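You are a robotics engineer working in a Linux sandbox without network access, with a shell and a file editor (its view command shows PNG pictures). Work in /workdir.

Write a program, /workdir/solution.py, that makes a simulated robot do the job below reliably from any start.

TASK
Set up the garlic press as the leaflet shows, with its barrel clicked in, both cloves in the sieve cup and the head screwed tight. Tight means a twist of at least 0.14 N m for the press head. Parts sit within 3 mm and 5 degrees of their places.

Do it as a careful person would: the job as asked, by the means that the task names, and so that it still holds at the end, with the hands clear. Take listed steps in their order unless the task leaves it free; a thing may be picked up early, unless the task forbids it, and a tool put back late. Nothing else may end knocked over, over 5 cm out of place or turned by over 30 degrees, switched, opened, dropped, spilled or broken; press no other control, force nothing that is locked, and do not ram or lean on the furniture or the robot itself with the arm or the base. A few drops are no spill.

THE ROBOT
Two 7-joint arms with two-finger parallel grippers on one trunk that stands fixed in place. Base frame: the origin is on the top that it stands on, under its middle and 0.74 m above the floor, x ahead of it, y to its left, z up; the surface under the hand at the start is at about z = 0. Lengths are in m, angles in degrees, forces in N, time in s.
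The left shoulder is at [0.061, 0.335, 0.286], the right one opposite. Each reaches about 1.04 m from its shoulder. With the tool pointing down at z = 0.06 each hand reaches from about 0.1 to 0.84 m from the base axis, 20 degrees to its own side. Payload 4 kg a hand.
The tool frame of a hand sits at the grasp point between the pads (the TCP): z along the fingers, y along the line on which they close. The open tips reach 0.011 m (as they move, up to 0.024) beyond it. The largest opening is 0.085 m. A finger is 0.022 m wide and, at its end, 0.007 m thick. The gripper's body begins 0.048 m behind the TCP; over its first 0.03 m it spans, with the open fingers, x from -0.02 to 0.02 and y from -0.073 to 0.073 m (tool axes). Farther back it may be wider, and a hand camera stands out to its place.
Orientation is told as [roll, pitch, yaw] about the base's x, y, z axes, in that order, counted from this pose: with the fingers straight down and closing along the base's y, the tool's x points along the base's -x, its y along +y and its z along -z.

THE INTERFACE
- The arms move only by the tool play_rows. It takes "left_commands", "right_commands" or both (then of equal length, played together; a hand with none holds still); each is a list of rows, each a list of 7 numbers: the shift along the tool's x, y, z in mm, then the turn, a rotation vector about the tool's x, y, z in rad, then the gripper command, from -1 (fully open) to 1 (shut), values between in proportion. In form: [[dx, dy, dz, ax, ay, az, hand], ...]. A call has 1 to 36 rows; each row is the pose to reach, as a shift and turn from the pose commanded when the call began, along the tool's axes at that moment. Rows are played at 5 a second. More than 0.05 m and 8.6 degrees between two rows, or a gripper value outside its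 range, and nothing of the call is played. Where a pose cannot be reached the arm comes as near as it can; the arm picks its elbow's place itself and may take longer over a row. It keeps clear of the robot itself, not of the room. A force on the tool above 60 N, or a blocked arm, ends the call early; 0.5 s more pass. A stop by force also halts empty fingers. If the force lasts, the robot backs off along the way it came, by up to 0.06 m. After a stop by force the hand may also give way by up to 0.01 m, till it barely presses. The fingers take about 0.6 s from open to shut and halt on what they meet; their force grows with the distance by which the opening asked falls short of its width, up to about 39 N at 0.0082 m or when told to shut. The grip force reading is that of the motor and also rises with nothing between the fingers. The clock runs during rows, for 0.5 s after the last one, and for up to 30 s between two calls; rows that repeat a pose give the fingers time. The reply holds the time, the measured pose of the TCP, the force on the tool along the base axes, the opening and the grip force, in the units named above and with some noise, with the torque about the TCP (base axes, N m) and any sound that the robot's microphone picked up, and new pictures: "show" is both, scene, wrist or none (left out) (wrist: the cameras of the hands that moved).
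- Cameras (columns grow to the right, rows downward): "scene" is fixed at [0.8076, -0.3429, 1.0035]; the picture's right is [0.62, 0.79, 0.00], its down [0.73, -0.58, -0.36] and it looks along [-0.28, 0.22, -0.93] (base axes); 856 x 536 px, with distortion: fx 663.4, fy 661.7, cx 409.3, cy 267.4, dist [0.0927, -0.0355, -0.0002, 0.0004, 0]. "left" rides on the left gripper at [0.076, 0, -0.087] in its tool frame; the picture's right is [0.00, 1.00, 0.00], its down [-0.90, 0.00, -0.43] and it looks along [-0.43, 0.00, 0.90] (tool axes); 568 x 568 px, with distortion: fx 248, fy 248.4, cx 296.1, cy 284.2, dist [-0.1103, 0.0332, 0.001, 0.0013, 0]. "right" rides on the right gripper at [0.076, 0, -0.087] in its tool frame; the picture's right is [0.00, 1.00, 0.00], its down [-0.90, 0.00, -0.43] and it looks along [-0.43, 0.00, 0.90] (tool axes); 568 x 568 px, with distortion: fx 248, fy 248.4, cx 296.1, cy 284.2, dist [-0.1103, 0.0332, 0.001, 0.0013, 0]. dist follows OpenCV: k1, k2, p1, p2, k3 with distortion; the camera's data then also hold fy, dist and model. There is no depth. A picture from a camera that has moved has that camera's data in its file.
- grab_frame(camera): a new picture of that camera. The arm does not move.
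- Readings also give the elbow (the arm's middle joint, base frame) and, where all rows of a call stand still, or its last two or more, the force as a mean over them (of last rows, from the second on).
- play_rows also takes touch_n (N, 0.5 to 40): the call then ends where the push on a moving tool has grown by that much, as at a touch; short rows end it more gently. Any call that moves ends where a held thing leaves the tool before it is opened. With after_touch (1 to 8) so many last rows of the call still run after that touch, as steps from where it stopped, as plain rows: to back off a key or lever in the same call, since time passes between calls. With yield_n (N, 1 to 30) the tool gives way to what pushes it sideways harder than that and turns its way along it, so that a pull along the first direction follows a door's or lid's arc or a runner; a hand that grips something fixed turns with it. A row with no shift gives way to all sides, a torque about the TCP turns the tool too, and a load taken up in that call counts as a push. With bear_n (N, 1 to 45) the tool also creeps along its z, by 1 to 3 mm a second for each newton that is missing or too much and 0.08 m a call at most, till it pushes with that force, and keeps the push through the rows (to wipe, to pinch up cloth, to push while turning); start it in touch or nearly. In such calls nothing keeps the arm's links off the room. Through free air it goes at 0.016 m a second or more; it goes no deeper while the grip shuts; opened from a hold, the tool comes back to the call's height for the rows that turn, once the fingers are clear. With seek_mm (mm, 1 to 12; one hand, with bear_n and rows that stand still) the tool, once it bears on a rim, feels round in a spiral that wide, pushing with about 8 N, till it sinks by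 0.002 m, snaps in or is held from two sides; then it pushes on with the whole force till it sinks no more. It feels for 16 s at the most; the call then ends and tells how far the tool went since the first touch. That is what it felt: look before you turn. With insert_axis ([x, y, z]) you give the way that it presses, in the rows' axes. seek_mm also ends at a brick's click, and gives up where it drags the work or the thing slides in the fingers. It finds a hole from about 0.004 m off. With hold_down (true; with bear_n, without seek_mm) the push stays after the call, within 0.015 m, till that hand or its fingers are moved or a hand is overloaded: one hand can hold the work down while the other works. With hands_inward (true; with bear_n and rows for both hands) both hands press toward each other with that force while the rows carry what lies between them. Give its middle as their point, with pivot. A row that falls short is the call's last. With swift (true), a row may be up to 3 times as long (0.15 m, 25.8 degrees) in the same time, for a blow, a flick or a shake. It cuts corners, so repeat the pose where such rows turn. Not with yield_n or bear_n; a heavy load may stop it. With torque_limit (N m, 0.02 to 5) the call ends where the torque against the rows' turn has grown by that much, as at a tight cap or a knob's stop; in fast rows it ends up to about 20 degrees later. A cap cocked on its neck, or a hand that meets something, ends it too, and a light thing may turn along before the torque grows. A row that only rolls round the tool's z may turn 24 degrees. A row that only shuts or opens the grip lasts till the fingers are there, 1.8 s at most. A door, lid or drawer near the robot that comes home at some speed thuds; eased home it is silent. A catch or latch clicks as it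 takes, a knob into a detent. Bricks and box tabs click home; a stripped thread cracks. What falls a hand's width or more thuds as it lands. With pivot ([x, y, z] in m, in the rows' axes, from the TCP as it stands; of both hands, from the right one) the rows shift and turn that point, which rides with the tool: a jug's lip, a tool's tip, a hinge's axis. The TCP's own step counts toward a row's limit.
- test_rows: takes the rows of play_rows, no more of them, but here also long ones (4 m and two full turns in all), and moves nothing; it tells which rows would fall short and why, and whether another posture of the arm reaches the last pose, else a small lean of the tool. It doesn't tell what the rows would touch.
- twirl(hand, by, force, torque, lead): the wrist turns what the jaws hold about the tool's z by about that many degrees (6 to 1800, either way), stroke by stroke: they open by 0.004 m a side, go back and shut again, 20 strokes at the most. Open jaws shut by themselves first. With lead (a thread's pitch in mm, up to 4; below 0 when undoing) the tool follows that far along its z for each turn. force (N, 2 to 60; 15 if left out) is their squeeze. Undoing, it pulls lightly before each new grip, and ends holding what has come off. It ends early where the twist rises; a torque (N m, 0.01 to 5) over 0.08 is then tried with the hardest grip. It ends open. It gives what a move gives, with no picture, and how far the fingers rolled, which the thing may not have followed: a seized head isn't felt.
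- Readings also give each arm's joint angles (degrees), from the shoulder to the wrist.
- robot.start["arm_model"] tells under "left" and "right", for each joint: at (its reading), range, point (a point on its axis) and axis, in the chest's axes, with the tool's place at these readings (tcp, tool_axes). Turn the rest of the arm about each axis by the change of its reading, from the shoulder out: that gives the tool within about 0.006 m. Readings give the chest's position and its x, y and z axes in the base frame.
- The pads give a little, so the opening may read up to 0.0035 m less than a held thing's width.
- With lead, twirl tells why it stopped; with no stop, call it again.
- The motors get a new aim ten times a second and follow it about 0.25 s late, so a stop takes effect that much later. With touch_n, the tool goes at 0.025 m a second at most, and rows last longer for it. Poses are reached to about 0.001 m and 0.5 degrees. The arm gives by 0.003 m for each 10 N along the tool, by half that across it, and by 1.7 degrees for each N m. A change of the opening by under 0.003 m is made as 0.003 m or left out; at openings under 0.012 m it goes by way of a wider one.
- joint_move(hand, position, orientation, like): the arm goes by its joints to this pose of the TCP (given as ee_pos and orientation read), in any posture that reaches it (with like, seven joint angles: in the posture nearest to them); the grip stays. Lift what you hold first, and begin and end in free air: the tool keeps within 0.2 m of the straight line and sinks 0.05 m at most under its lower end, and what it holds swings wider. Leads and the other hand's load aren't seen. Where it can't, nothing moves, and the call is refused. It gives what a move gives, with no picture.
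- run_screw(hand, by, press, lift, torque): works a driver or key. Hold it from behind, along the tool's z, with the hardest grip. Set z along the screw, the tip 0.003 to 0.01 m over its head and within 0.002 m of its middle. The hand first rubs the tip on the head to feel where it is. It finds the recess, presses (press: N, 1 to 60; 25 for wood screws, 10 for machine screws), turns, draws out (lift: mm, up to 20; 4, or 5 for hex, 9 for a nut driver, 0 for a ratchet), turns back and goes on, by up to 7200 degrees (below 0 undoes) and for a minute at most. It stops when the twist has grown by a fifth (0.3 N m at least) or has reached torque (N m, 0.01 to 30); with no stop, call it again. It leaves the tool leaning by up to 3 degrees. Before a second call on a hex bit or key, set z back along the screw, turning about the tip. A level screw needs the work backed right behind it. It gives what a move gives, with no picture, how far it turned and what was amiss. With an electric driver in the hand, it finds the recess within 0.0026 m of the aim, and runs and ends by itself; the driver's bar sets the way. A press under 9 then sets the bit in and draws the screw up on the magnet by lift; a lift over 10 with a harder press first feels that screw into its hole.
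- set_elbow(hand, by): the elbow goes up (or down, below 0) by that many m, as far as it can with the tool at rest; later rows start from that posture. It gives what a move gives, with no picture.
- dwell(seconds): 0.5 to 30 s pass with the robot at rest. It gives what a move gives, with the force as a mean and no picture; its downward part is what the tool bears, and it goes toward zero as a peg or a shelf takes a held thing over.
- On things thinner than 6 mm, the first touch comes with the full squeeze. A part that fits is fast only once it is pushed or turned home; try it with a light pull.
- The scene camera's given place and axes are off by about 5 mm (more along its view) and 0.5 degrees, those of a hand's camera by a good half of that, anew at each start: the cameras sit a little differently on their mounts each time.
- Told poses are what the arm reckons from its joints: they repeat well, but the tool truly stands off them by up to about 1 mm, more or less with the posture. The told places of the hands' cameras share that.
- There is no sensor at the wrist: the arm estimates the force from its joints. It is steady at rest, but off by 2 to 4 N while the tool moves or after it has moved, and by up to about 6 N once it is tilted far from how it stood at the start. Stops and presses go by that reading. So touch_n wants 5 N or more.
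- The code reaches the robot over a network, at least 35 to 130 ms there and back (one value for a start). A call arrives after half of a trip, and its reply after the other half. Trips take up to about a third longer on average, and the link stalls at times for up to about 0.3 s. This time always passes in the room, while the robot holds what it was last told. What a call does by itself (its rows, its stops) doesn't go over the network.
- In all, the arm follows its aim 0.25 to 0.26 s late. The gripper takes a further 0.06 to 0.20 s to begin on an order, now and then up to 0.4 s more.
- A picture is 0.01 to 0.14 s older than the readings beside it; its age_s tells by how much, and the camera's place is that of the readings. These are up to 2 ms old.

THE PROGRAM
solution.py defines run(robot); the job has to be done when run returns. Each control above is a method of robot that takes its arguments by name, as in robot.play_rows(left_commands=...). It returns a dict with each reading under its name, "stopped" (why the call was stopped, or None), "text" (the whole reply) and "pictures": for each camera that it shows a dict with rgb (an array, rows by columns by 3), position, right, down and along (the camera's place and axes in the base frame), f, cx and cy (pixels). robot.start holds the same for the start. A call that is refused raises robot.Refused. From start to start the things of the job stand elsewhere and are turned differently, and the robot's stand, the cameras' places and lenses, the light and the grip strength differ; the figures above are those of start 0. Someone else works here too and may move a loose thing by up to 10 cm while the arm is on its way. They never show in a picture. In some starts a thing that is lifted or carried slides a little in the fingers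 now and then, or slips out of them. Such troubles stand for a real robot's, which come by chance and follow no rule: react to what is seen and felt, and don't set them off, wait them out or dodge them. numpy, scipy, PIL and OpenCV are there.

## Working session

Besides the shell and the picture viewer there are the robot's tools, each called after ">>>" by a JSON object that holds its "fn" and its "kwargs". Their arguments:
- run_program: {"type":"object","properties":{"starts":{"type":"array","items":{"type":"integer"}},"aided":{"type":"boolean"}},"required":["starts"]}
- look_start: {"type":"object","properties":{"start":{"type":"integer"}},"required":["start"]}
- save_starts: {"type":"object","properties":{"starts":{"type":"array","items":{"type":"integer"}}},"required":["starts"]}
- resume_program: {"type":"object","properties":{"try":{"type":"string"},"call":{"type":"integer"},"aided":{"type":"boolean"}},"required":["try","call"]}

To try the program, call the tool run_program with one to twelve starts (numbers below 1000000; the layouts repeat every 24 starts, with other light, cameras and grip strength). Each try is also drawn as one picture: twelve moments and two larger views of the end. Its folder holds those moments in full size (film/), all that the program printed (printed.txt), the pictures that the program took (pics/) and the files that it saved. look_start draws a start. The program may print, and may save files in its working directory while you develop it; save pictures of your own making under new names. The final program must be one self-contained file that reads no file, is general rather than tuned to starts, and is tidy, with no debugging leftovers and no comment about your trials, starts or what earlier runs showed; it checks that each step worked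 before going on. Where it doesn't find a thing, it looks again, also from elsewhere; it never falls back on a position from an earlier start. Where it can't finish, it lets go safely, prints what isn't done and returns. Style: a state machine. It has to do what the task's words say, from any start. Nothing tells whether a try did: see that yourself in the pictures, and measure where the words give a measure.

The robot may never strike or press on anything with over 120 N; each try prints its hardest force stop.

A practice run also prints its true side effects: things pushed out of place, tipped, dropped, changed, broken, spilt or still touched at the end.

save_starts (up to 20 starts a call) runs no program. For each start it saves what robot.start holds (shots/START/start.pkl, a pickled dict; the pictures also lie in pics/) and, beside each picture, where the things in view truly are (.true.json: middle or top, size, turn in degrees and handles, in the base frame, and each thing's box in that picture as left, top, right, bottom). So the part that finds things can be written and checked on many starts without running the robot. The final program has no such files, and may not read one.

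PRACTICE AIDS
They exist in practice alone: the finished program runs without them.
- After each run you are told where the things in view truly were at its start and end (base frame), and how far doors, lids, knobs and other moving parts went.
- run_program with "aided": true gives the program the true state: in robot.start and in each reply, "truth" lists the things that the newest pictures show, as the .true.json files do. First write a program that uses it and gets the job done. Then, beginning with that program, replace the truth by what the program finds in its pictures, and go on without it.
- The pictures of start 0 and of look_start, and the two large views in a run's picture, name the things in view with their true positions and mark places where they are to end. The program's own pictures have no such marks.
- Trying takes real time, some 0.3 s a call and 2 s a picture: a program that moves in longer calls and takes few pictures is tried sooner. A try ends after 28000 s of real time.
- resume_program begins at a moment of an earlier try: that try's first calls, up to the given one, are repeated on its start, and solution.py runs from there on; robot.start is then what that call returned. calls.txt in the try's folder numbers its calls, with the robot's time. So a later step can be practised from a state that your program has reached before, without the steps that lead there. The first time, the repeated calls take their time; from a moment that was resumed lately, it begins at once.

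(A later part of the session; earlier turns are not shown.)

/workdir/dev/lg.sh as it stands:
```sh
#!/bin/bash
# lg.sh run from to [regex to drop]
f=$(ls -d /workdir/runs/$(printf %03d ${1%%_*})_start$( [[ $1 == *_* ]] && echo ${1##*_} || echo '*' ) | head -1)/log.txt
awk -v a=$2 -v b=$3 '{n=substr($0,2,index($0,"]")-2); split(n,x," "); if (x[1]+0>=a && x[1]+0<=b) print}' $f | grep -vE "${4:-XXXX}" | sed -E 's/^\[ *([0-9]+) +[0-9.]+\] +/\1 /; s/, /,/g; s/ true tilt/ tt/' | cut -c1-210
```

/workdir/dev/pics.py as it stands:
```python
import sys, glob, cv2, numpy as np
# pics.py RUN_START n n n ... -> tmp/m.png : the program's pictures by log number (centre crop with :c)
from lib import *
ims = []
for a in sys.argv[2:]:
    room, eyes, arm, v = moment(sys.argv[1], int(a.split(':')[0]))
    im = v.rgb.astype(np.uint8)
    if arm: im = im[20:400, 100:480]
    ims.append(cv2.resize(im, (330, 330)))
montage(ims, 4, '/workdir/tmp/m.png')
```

```bash
cd /workdir; grep -h "search sieve" runs/038_start22/log.txt | sed -n '2,14p' | sed -E 's/ +/ /g; s/search sieve cup//; s/true.*//' ; grep -h "search sieve" runs/038_start21/log.txt | sed -n '3,14p' | sed -E 's/ +/ /g; s/search sieve cup//; s/true.*//'; dev/lg.sh 38_33 204 234 'pic |follow stand|STATE|joint|play' | cut -c1-130;  dev/py dev/pics.py 38_22 198 210 213 237 && mv tmp/m.png tmp/a.png && dev/py dev/pics.py 38_21 200 217 233 252 && mv tmp/m.png tmp/b.png && dev/py dev/pics.py 38_33 210 216 232 234 && python -c "
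import cv2,numpy as np
cv2.imwrite('/workdir/tmp/m.png',np.vstack([cv2.imread('/workdir/tmp/'+n+'.png') for n in 'abm']))"
```

```text
[171 322.3]  m0.86 s1.00 M5.9 (232.9,-96.3,0.0) lean0.0 yaw-0.0 ERR[ 0.9 -0.3 0. ] 
[187 345.8]  m0.89 s0.93 M5.7 (245.4,15.6,35.0) lean90.0 yaw-98.6 ERR[-224.9 -11.1 15. ] 
[189 356.4]  m0.86 s0.92 M5.4 (245.3,14.7,42.0) lean90.0 yaw-99.2 ERR[-225.2 -12.1 22. ] 
[195 374.8]  m0.49 s0.61 M1.4 (117.7,-15.6,20.0) lean90.0 yaw21.2 ERR[-328.8 -12.6 0. ] 
[198 386.0]  LOST
[202 396.6]  m0.50 s0.84 M1.2 (255.5,10.5,33.7) lean86.9 yaw-112.5 ERR[-219.9 -14.8 15. ] 
[204 406.5]  LOST
[207 417.0]  m0.81 s0.74 M3.9 (-55.2,-308.2,20.0) lean90.0 yaw128.5 ERR[-535.9 -295.9 0. ] 
[210 435.2]  m0.75 s0.72 M3.5 (-134.8,-95.9,20.0) lean90.0 yaw0.5 ERR[-579.8 -100.7 0. ] 
[213 444.4]  m0.57 s1.00 M3.1 (-96.6,-236.9,20.0) lean90.0 yaw-164.3 ERR[-584.8 -247.8 0. ] 
[220 464.5]  m0.83 s1.00 M5.6 (-113.5,-441.7,20.0) lean90.0 yaw-0.4 ERR[-558.5 -446.8 0. ] 
[233 518.4]  m0.87 s0.95 M5.4 (425.3,-589.6,24.2) lean101.9 yaw89.9 ERR[ -41.7 -573. -0.4] 
[237 530.4]  m0.54 s0.88 M2.4 (260.2,-603.6,20.0) lean90.0 yaw76.1 ERR[-201.5 -587.2 0. ] 
[198 367.4]  m0.72 s0.99 M4.3 (290.4,-131.3,24.0) lean90.0 yaw94.6 ERR[-443.3 163.6 4. ] 
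[200 377.7]  LOST
[203 383.9]  m0.57 s0.99 M3.1 (274.1,-133.0,24.0) lean90.0 yaw93.3 ERR[-459.2 162. 4. ] 
[205 391.9]  m0.48 s0.99 M2.2 (280.4,-133.1,24.0) lean90.0 yaw90.7 ERR[-451.9 161.9 4. ] 
[209 402.1]  m0.47 s1.00 M0.8 (272.5,-90.8,24.0) lean90.0 yaw-45.6 ERR[-444.1 166.5 4. ] 
[212 410.9]  LOST
[215 418.3]  m0.55 s0.99 M2.9 (280.4,-132.8,24.0) lean90.0 yaw89.5 ERR[-451.4 162.2 4. ] 
[217 427.9]  m0.48 s1.00 M2.2 (274.6,-155.6,25.6) lean93.5 yaw-39.0 ERR[-440.3 103.6 4.2] 
[220 436.2]  m0.46 s0.99 M2.0 (272.4,-152.3,24.0) lean90.0 yaw-77.9 ERR[-455. 99.1 4. ] 
[233 486.8]  m0.49 s0.98 M0.9 (275.7,-144.3,24.0) lean90.0 yaw57.8 ERR[-444.6 147.4 4. ] 
[236 493.9]  m0.52 s0.99 M2.5 (278.8,-141.8,24.0) lean90.0 yaw8.1 ERR[-431.5 134.2 4. ] 
[240 503.4]  LOST
208 search sieve cup m0.83 s1.00 M5.6 (322.6,-90.8,0.0) lean0.0 yaw-0.0  ERR[ 1.6 -0.8  0. ] tt180 yaw83.0
210 search sieve cup m0.67 s1.00 M4.1 (322.4,-89.8,0.0) lean0.0 yaw-0.0  ERR[1.4 0.2 0. ] tt180 yaw83.0
210 plan right w40 a0 tilt0 c0.3+1.5 SEAT (226.2,89.3,88.0) lean0.0 yaw71.9
214 follow sieve cup True m0.69 s1.00 M4.2 (322.4,-89.9,0.0) lean0.0 yaw-0.0 d1.0   ERR[1.4 0.1 0. ] tt180 yaw83.0
216 follow sieve cup True m0.67 s1.00 M4.1 (322.5,-90.0,0.0) lean0.0 yaw-0.0 d0.8   ERR[1.5 0.  0. ] tt180 yaw83.0
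223 in_hand True m0.71 s0.77 M3.4 m0.73 s0.76 M3.5 vs nominal [ 0.1 -0.   0.6  0.   0.   0. ] (226.3,89.0,140.7) lean0.3 yaw71.7  
225 in_hand True m0.71 s0.77 M3.4 m0.73 s0.76 M3.5 vs nominal [ 0.1 -0.   0.6  0.   0.   0. ] (227.1,90.8,129.8) lean0.4 yaw72.0  
232 measure sieve cup ['m0.83 s0.63 M3.6 (-0.4,0.3,0.0) lean0.0 yaw-0.0']   ERR[ 0.4  0.9 -0. ] tt180 yaw153.0
234 search first clove m0.82 s1.00 M2.0 (197.0,291.8,11.2) lean0.0 yaw173.2  ERR[1.  0.8 0.2] tt9 yaw-97.0
234 plan right w14 a15 tilt15 c4.5+1.4 SEAT (227.4,89.9,122.0) lean0.0 yaw-168.0
```

View /workdir/tmp/m.png

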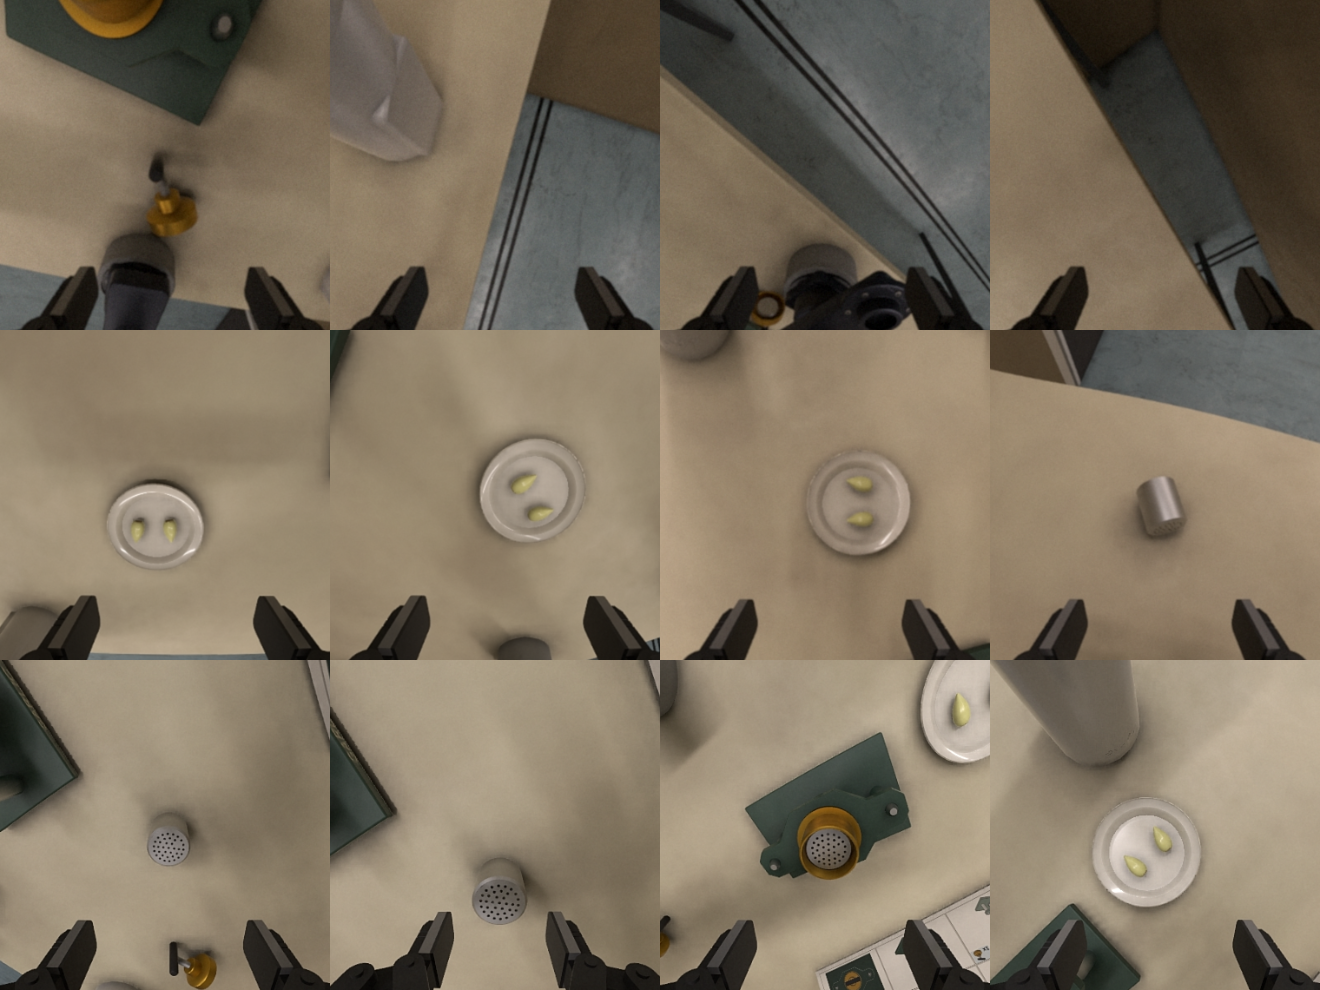

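```bash
cd /workdir && wc -l src/*.py
```

```text
   276 src/a_geometry.py
    71 src/b_things.py
   199 src/c_arm.py
   281 src/d_room.py
   293 src/e_vision.py
   142 src/f_eyes.py
   274 src/g_plans.py
   472 src/h_job.py
  2008 total
```

```bash
cd /workdir && cat src/a_geometry.py src/b_things.py
```

```text
import math
from collections import Counter, namedtuple
from enum import Enum
from functools import lru_cache
from itertools import islice

import cv2
import numpy as np
from scipy.sparse.csgraph import dijkstra
from scipy.spatial.transform import Rotation

# ----------------------------------------------------------------------------
# Poses (4 x 4 matrices, metres) and solids
# ----------------------------------------------------------------------------

UP = np.array([0.0, 0.0, 1.0])
TOOL_DOWN = np.diag([-1.0, 1.0, -1.0, 1.0])


def unit(v):
    v = np.asarray(v, float)
    return v / np.maximum(np.linalg.norm(v, axis=-1, keepdims=True), 1e-12)


def wrap(degrees, period=360.0):
    return (degrees + period / 2) % period - period / 2


def pose(R=None, t=(0.0, 0.0, 0.0)):
    T = np.eye(4)
    if R is not None:
        T[:3, :3] = R
    T[:3, 3] = t
    return T


def shift(x=0.0, y=0.0, z=0.0):
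    return pose(t=(x, y, z))


def raised(T, height):
    return shift(z=height) @ T


def backed(T, distance):
    """A tool pose drawn back along its own fingers."""
    return T @ shift(z=-distance)


def turn(axis, degrees):
    """Pose(s) turned about axis 0, 1 or 2."""
    a = np.radians(np.asarray(degrees, float))
    T = np.tile(np.eye(4), a.shape + (1, 1))
    i, j = (axis + 1) % 3, (axis + 2) % 3
    T[..., i, i] = T[..., j, j] = np.cos(a)
    T[..., j, i] = np.sin(a)
    T[..., i, j] = -np.sin(a)
    return T


def twist(six):
    """Pose from a shift and a rotation vector."""
    return pose(Rotation.from_rotvec(six[3:]).as_matrix(), six[:3])


def untwist(T):
    return np.r_[T[:3, 3], Rotation.from_matrix(T[:3, :3]).as_rotvec()]


def inv(T):
    return np.linalg.inv(T)


def apply(T, points):
    """Points (n, 3) under one pose or under each of a stack of poses."""
    return points @ np.swapaxes(T[..., :3, :3], -1, -2) + T[..., None, :3, 3]


def gap(A, B):
    """Distance (m) and angle (degrees) between two poses."""
    six = untwist(inv(A) @ B)
    return np.linalg.norm(six[:3]), math.degrees(np.linalg.norm(six[3:]))


def between(A, B, count):
    """`count` poses on the straight way from A to B, ending with B."""
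    six = untwist(inv(A) @ B)
    return np.array([A @ twist(six * (i + 1) / count) for i in range(count)])


def heading(v):
    return math.degrees(math.atan2(v[1], v[0]))


def lean(T):
    """Angle (degrees) between the z of a pose, or of each of a stack, and the vertical."""
    return np.degrees(np.arccos(np.clip(T[..., 2, 2], -1.0, 1.0)))


def ring(radius, count, start=0.0):
    a = np.radians(start + np.arange(count) * 360.0 / count)
    return radius * np.c_[np.cos(a), np.sin(a)]


class PlaneField:
    """Signed distance to a plane figure, looked up in a raster."""

    def __init__(self, loops):
        corners = np.vstack(loops)
        size = np.ptp(corners, axis=0)
        self.cell = max(0.0002, size.max() / 700)
        self.low = corners.min(0) - 0.03
        self.count = np.ceil((size + 0.06) / self.cell).astype(int)
        inside = np.zeros(self.count[::-1], np.uint8)
        cv2.fillPoly(inside, [np.round((loop - self.low) / self.cell * 16).astype(np.int32)
                              for loop in loops], 1, shift=4)
        self.field = self.cell * (cv2.distanceTransform(1 - inside, cv2.DIST_L2, 0)
                                  - cv2.distanceTransform(inside, cv2.DIST_L2, 0) + inside)

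    def __call__(self, a, b):
        a, b = (a - self.low[0]) / self.cell + 0.5, (b - self.low[1]) / self.cell + 0.5
        i, j = np.clip(a, 0, self.count[0] - 1), np.clip(b, 0, self.count[1] - 1)
        return self.field[j.astype(int), i.astype(int)] + self.cell * np.hypot(a - i, b - j)


def along_line(a, b, spacing, sure=1.0):
    count = max(1, int(np.linalg.norm(b - a) / spacing))
    return a + np.outer((np.arange(count) + 0.5) / count, b - a), np.tile(sure * unit(b - a), (count, 1))


class Turned:
    """A solid of revolution about z. The profile runs anticlockwise as (r, z) in mm.
    With `creases`, an edge shows also where the faces on both its sides are seen. With a
    `lip`, only those points of the profile make sure edges: polished walls mirror the table."""

    def __init__(self, profile, at=None, tint=None, shows=True, creases=False, lip=()):
        self.profile, self.creases = np.array(profile, float) / 1000, creases
        self.lip, self.sure = lip, 0.25 if lip else 1.0
        self.at, self.tint, self.shows = np.eye(4) if at is None else at, tint, shows
        self.field = None

    def distance(self, p):
        if self.field is None:
            whole = np.vstack([self.profile, self.profile[::-1] * [-1, 1]])
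            self.field = PlaneField([whole if self.profile[0, 0] == 0 else self.profile])
        return self.field(np.hypot(p[..., 0], p[..., 1]), p[..., 2])

    def corners(self):
        return np.vstack([np.c_[ring(r, 24), np.full(24, z)] for r, z in self.profile])

    def edges(self, eye, spacing):
        """Points and directions of the edges between a face seen from `eye` and a hidden one."""
        lines = []
        steps = np.roll(self.profile, -1, 0) - self.profile
        for number, ((r, z), before, after) in enumerate(zip(self.profile, np.roll(steps, 1, 0), steps)):
            if r > 0:
                around = ring(1.0, max(8, int(2 * math.pi * r / spacing)))
                seen = [dz * (around @ eye[:2] - r) > dr * (eye[2] - z) for dr, dz in (before, after)]
                juts = before[0] * after[1] > before[1] * after[0]
                around = around[(seen[0] != seen[1]) & juts | seen[0] & seen[1] & self.creases]
                sure = 1.0 if number in self.lip else self.sure
                lines.append((np.insert(r * around, 2, z, 1), sure * np.insert(around[:, ::-1] * [-1, 1], 2, 0, 1)))
        reach, bearing = max(math.hypot(eye[0], eye[1]), 1e-6), math.atan2(eye[1], eye[0])
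        for (r0, z0), (r1, z1) in zip(self.profile, self.profile[1:]):
            if z1 - z0 > 0.0005:
                cosine = (r0 + (r1 - r0) * (eye[2] - z0) / (z1 - z0)) / reach
                for side in (-1, 1) if abs(cosine) < 0.97 else ():
                    a = bearing + side * math.acos(cosine)
                    out = np.array([math.cos(a), math.sin(a), 0.0])
                    lines.append(along_line(r0 * out + z0 * UP, r1 * out + z1 * UP, spacing, self.sure))
        return lines


class Slab:
    """A plane figure (outline first, then holes; mm) drawn out from z0 to z1."""

    def __init__(self, loops, z0, z1, at=None, tint=None, shows=True):
        self.loops = [np.array(loop, float) / 1000 for loop in loops]
        self.z0, self.z1, self.shows = z0 / 1000, z1 / 1000, shows
        self.at, self.tint = np.eye(4) if at is None else at, tint
        self.field = None

    def distance(self, p):
        if self.field is None:
            self.field = PlaneField(self.loops)
        flat = self.field(p[..., 0], p[..., 1])
        tall = np.maximum(self.z0 - p[..., 2], p[..., 2] - self.z1)
        return np.hypot(np.maximum(flat, 0), np.maximum(tall, 0)) + np.minimum(np.maximum(flat, tall), 0)

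    def corners(self):
        return np.vstack([np.insert(self.loops[0], 2, z, 1) for z in (self.z0, self.z1)])

    def edges(self, eye, spacing):
        """Points and directions of the edges between a face seen from `eye` and a hidden one."""
        lines = []
        for number, loop in enumerate(self.loops):
            step = np.roll(loop, -1, 0) - loop
            outward = np.c_[step[:, 1], -step[:, 0]] * (-1 if number else 1)
            seen = np.sum(outward * (eye[:2] - loop), 1) > 0
            for i, (a, d) in enumerate(zip(loop, step)):
                for z, face_seen in ((self.z0, eye[2] < self.z0), (self.z1, eye[2] > self.z1)):
                    if seen[i] != face_seen:
                        lines.append(along_line(np.r_[a, z], np.r_[a + d, z], spacing))
                if seen[i] != seen[i - 1]:
                    lines.append(along_line(np.r_[a, self.z0], np.r_[a, self.z1], spacing))
        return lines


class Shape:
    """A rigid thing made of solids."""

    def __init__(self, *solids):
        self.solids, self.tint = solids, solids[0].tint
        self.points = np.vstack([apply(s.at, s.corners()) for s in solids])
        self.low, self.high = self.points.min(0), self.points.max(0)
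        self.middle = (self.low + self.high) / 2
        self.radius = np.linalg.norm(self.points - self.middle, axis=1).max()
        self.thickness = np.min(self.high - self.low)

    def distance(self, p):
        return np.min([s.distance((p - s.at[:3, 3]) @ s.at[:3, :3]) for s in self.solids], axis=0)

    def resting(self, R, place, height=0.0):
        """The pose, turned as R, with the middle over a place and the lowest point at a height."""
        T = shift(*place[:2]) @ R @ shift(*-self.middle)
        return raised(T, height - apply(T, self.points)[:, 2].min())

    @lru_cache(None)
    def skin(self, spacing, off=0.0):
        """Points all over the surface, or that far off it."""
        steps = [np.arange(low - 0.7 * spacing, high + spacing, spacing) for low, high in zip(self.low, self.high)]
        grid = np.stack(np.meshgrid(*steps), -1).reshape(-1, 3)
        d = self.distance(grid)
        points = grid[(d > 0) & (d <= spacing)]
        for _ in range(2):
            points = points - self.normals(points, 0.001) * (self.distance(points)[:, None] - off)
        return points

    def normals(self, points, step=0.0005):
        return unit(np.stack([self.distance(points + e) - self.distance(points - e) for e in step * np.eye(3)], 1))

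    def edges(self, eye, spacing):
        """Points and directions of the edges that can be seen from `eye`. The length of a
        direction tells how surely the edge shows there."""
        lines = [(apply(s.at, p), d @ s.at[:3, :3].T) for s in self.solids if s.shows
                 for p, d in s.edges((eye - s.at[:3, 3]) @ s.at[:3, :3], spacing)]
        points, directions = np.vstack([p for p, _ in lines]), np.vstack([d for _, d in lines])
        seen = ~self.hides(points, eye, -0.0002)
        return points[seen], directions[seen]

    def hides(self, points, eye, margin):
        """Which points lie behind this shape, grown by `margin`, as seen from `eye`."""
        way = unit(eye - points)
        nearest = np.sum((self.middle - points) * way, 1)
        miss = np.linalg.norm(points + nearest[:, None] * way - self.middle, axis=1)
        radius = self.radius + margin
        near = np.flatnonzero((miss < radius) & (nearest > -radius))
        run = np.maximum(nearest[near] - radius, 0.0008)
        end = np.minimum(nearest[near] + radius, np.linalg.norm(eye - points[near], axis=1) - 0.02)
        hidden = np.zeros(len(points), bool)
        least = 0.0005
        while len(near):
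            d = self.distance(points[near] + run[:, None] * way[near]) - margin
            hidden[near[d < 0]] = True
            run, least = run + np.maximum(d, least), least * 1.03
            going = (d >= 0) & (run < end)
            near, run, end = near[going], run[going], end[going]
        return hidden


def box(x0, x1, y0, y1, z0, z1, **more):
    return Slab([[(x0, y0), (x1, y0), (x1, y1), (x0, y1)]], z0, z1, **more)


def rod(radius, z0, z1, **more):
    return Turned([(0, z0), (radius, z0), (radius, z1), (0, z1)], **more)


# ----------------------------------------------------------------------------
# The things of the job and the robot's fixed parts (mm)
# ----------------------------------------------------------------------------

def post(x):
    return Turned([(0, 15), (9, 15), (9, 70), (4.9, 70), (4.9, 84), (2.9, 88), (0, 88)], at=shift(x))


def cup(foot, mouth, height, wall):
    return Shape(Turned([(0, 0), (foot, 0), (mouth, height), (mouth - wall, height), (foot - wall + 0.3, wall), (0, wall)],
                        tint="steel", creases=True, lip=(2, 3)))


YOKE_SIDE = [(74, 8), (66, 16), (44, 16), (22, 36), (-22, 36), (-44, 16), (-66, 16), (-74, 8)]
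YOKE_HOLES = [ring(28.5, 6), ring(5.7, 8) + (60, 0), ring(5.7, 8) - (60, 0)]

SHAPES = {
    "leaflet": Shape(box(-210, 210, 0, 1, 0, 306, at=shift(y=-0.093) @ turn(0, -30)),
                     Slab([[(-90, 0), (96, 0), (62, 260)]], -210, 210, at=turn(1, 90) @ turn(2, 90), shows=False)),
    "stand": Shape(box(-84.7, 84.7, -54.7, 54.7, 4.5, 13.7, tint="green"), post(0.06), post(-0.06),
                   box(-82, 82, -52, 52, 0, 15, shows=False), Slab([ring(27, 16), ring(24, 16)], 15, 21, shows=False)),
    "saucer": Shape(Turned([(0, 0), (36, 0), (54.5, 10.3), (54, 12.5), (51.5, 15), (49.5, 13.5), (37.5, 4), (0, 4)],
                           tint="pale")),
    "catch cup": cup(22.4, 27.1, 32, 1.5),
    "yoke": Shape(Slab([YOKE_SIDE + [(-x, -y) for x, y in YOKE_SIDE], *YOKE_HOLES], -5, 5, tint="green")),
    "barrel": Shape(Turned([(15.3, 0), (21.7, 0), (21.7, 23.3), (28.5, 23.3), (28.5, 26.2), (23, 26.2), (23, 56.8),
                            (21.2, 58), (21.2, 3), (15.3, 3)], tint="brass", creases=True),
                    Slab([ring(25.5, 12), ring(21.2, 12)], 10, 23, tint="brass", shows=False)),
    "sieve cup": cup(20, 20, 44, 1.2),
    "clove": Shape(Turned([(0, -13.5), (4.6, -12.6), (6.6, -9), (7.2, -4), (6.6, 1), (4.6, 6), (2, 10.5), (0, 13.5)],
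                          at=turn(1, 90), tint="garlic")),
    "head": Shape(Turned([(0, 11), (24, 11), (24, 0), (27, 0), (27, 14.5), (12.6, 14.5), (12.6, 32.5), (0, 32.5)], tint="brass"),
                  rod(17.5, 1, 11, shows=False), rod(4.7, 32.5, 60, shows=False),
                  rod(6, -26.3, 26.3, at=shift(z=0.064) @ turn(1, 90))),
}

# The ways in which a thing can rest on the table, the usual one first, each with the
# turn about the vertical (degrees) after which it looks the same again.
FLAT, OVER = np.eye(4), turn(1, 180)
RESTS = {"stand": [(FLAT, 180)], "saucer": [(FLAT, 0)], "yoke": [(FLAT, 180)],
         "clove": [(FLAT, 360), (turn(1, 30), 360)], "catch cup": [(FLAT, 0), (turn(1, 81.1), 360), (OVER, 0)],
         "sieve cup": [(FLAT, 0), (turn(1, 90), 360), (OVER, 0)],
         "barrel": [(FLAT, 0), (turn(1, 100.2), 360), (turn(1, 73.1), 360), (OVER, 0)],
         "head": [(turn(1, 90), 360), (turn(0, 112), 360), (FLAT, 180)]}

MAST = Shape(rod(46, 0, 50), rod(36, 50, 90), box(-90, 75, -28, 28, 80, 115),
             box(-22, 16, -18, 18, 0, 900, at=shift(z=0.1) @ turn(1, -13)))


def finger_reach(opening):
    """How far (m) the fingertips lie beyond the TCP at an opening."""
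    return 0.011 + math.sqrt(0.0572 ** 2 - (opening / 2 - 0.0055) ** 2) - 0.0436


@lru_cache(None)
def hand_shape(millimetres):
    """The gripper with its camera, in the tool frame, at an opening."""
    half, tip = millimetres / 2, 1000 * finger_reach(millimetres / 1000)
    knuckle = 58 + 0.22 * half
    across = turn(1, 90) @ turn(2, 90)
    solids = [rod(38, -175, -92), box(-20, 20, -43, 43, -95, -65), box(-20, 20, -20, 20, -65, -56),
              box(-55, -30, -17, 17, -116, -78), box(30, 76, -46, 46, -162, -138),
              box(-13, 13, -22, 22, -25, 2, at=shift(0.076, 0, -0.087) @ turn(1, -25.6))]
    for side in (1, -1):
        pad = [(half, tip), (half, tip - 38), (half + 14, tip - 38), (half + 13, tip - 18), (half + 7, tip)]
        link = [(half - 1, tip - 38), (8, -80), (knuckle, -85), (knuckle + 3, -72), (half + 21, tip - 40)]
        for figure, width in ((pad, 11), (link, 19)):
            solids.append(Slab([[(side * y, z) for y, z in figure[::side]]], -width, width, at=across))
    return Shape(*solids)
```

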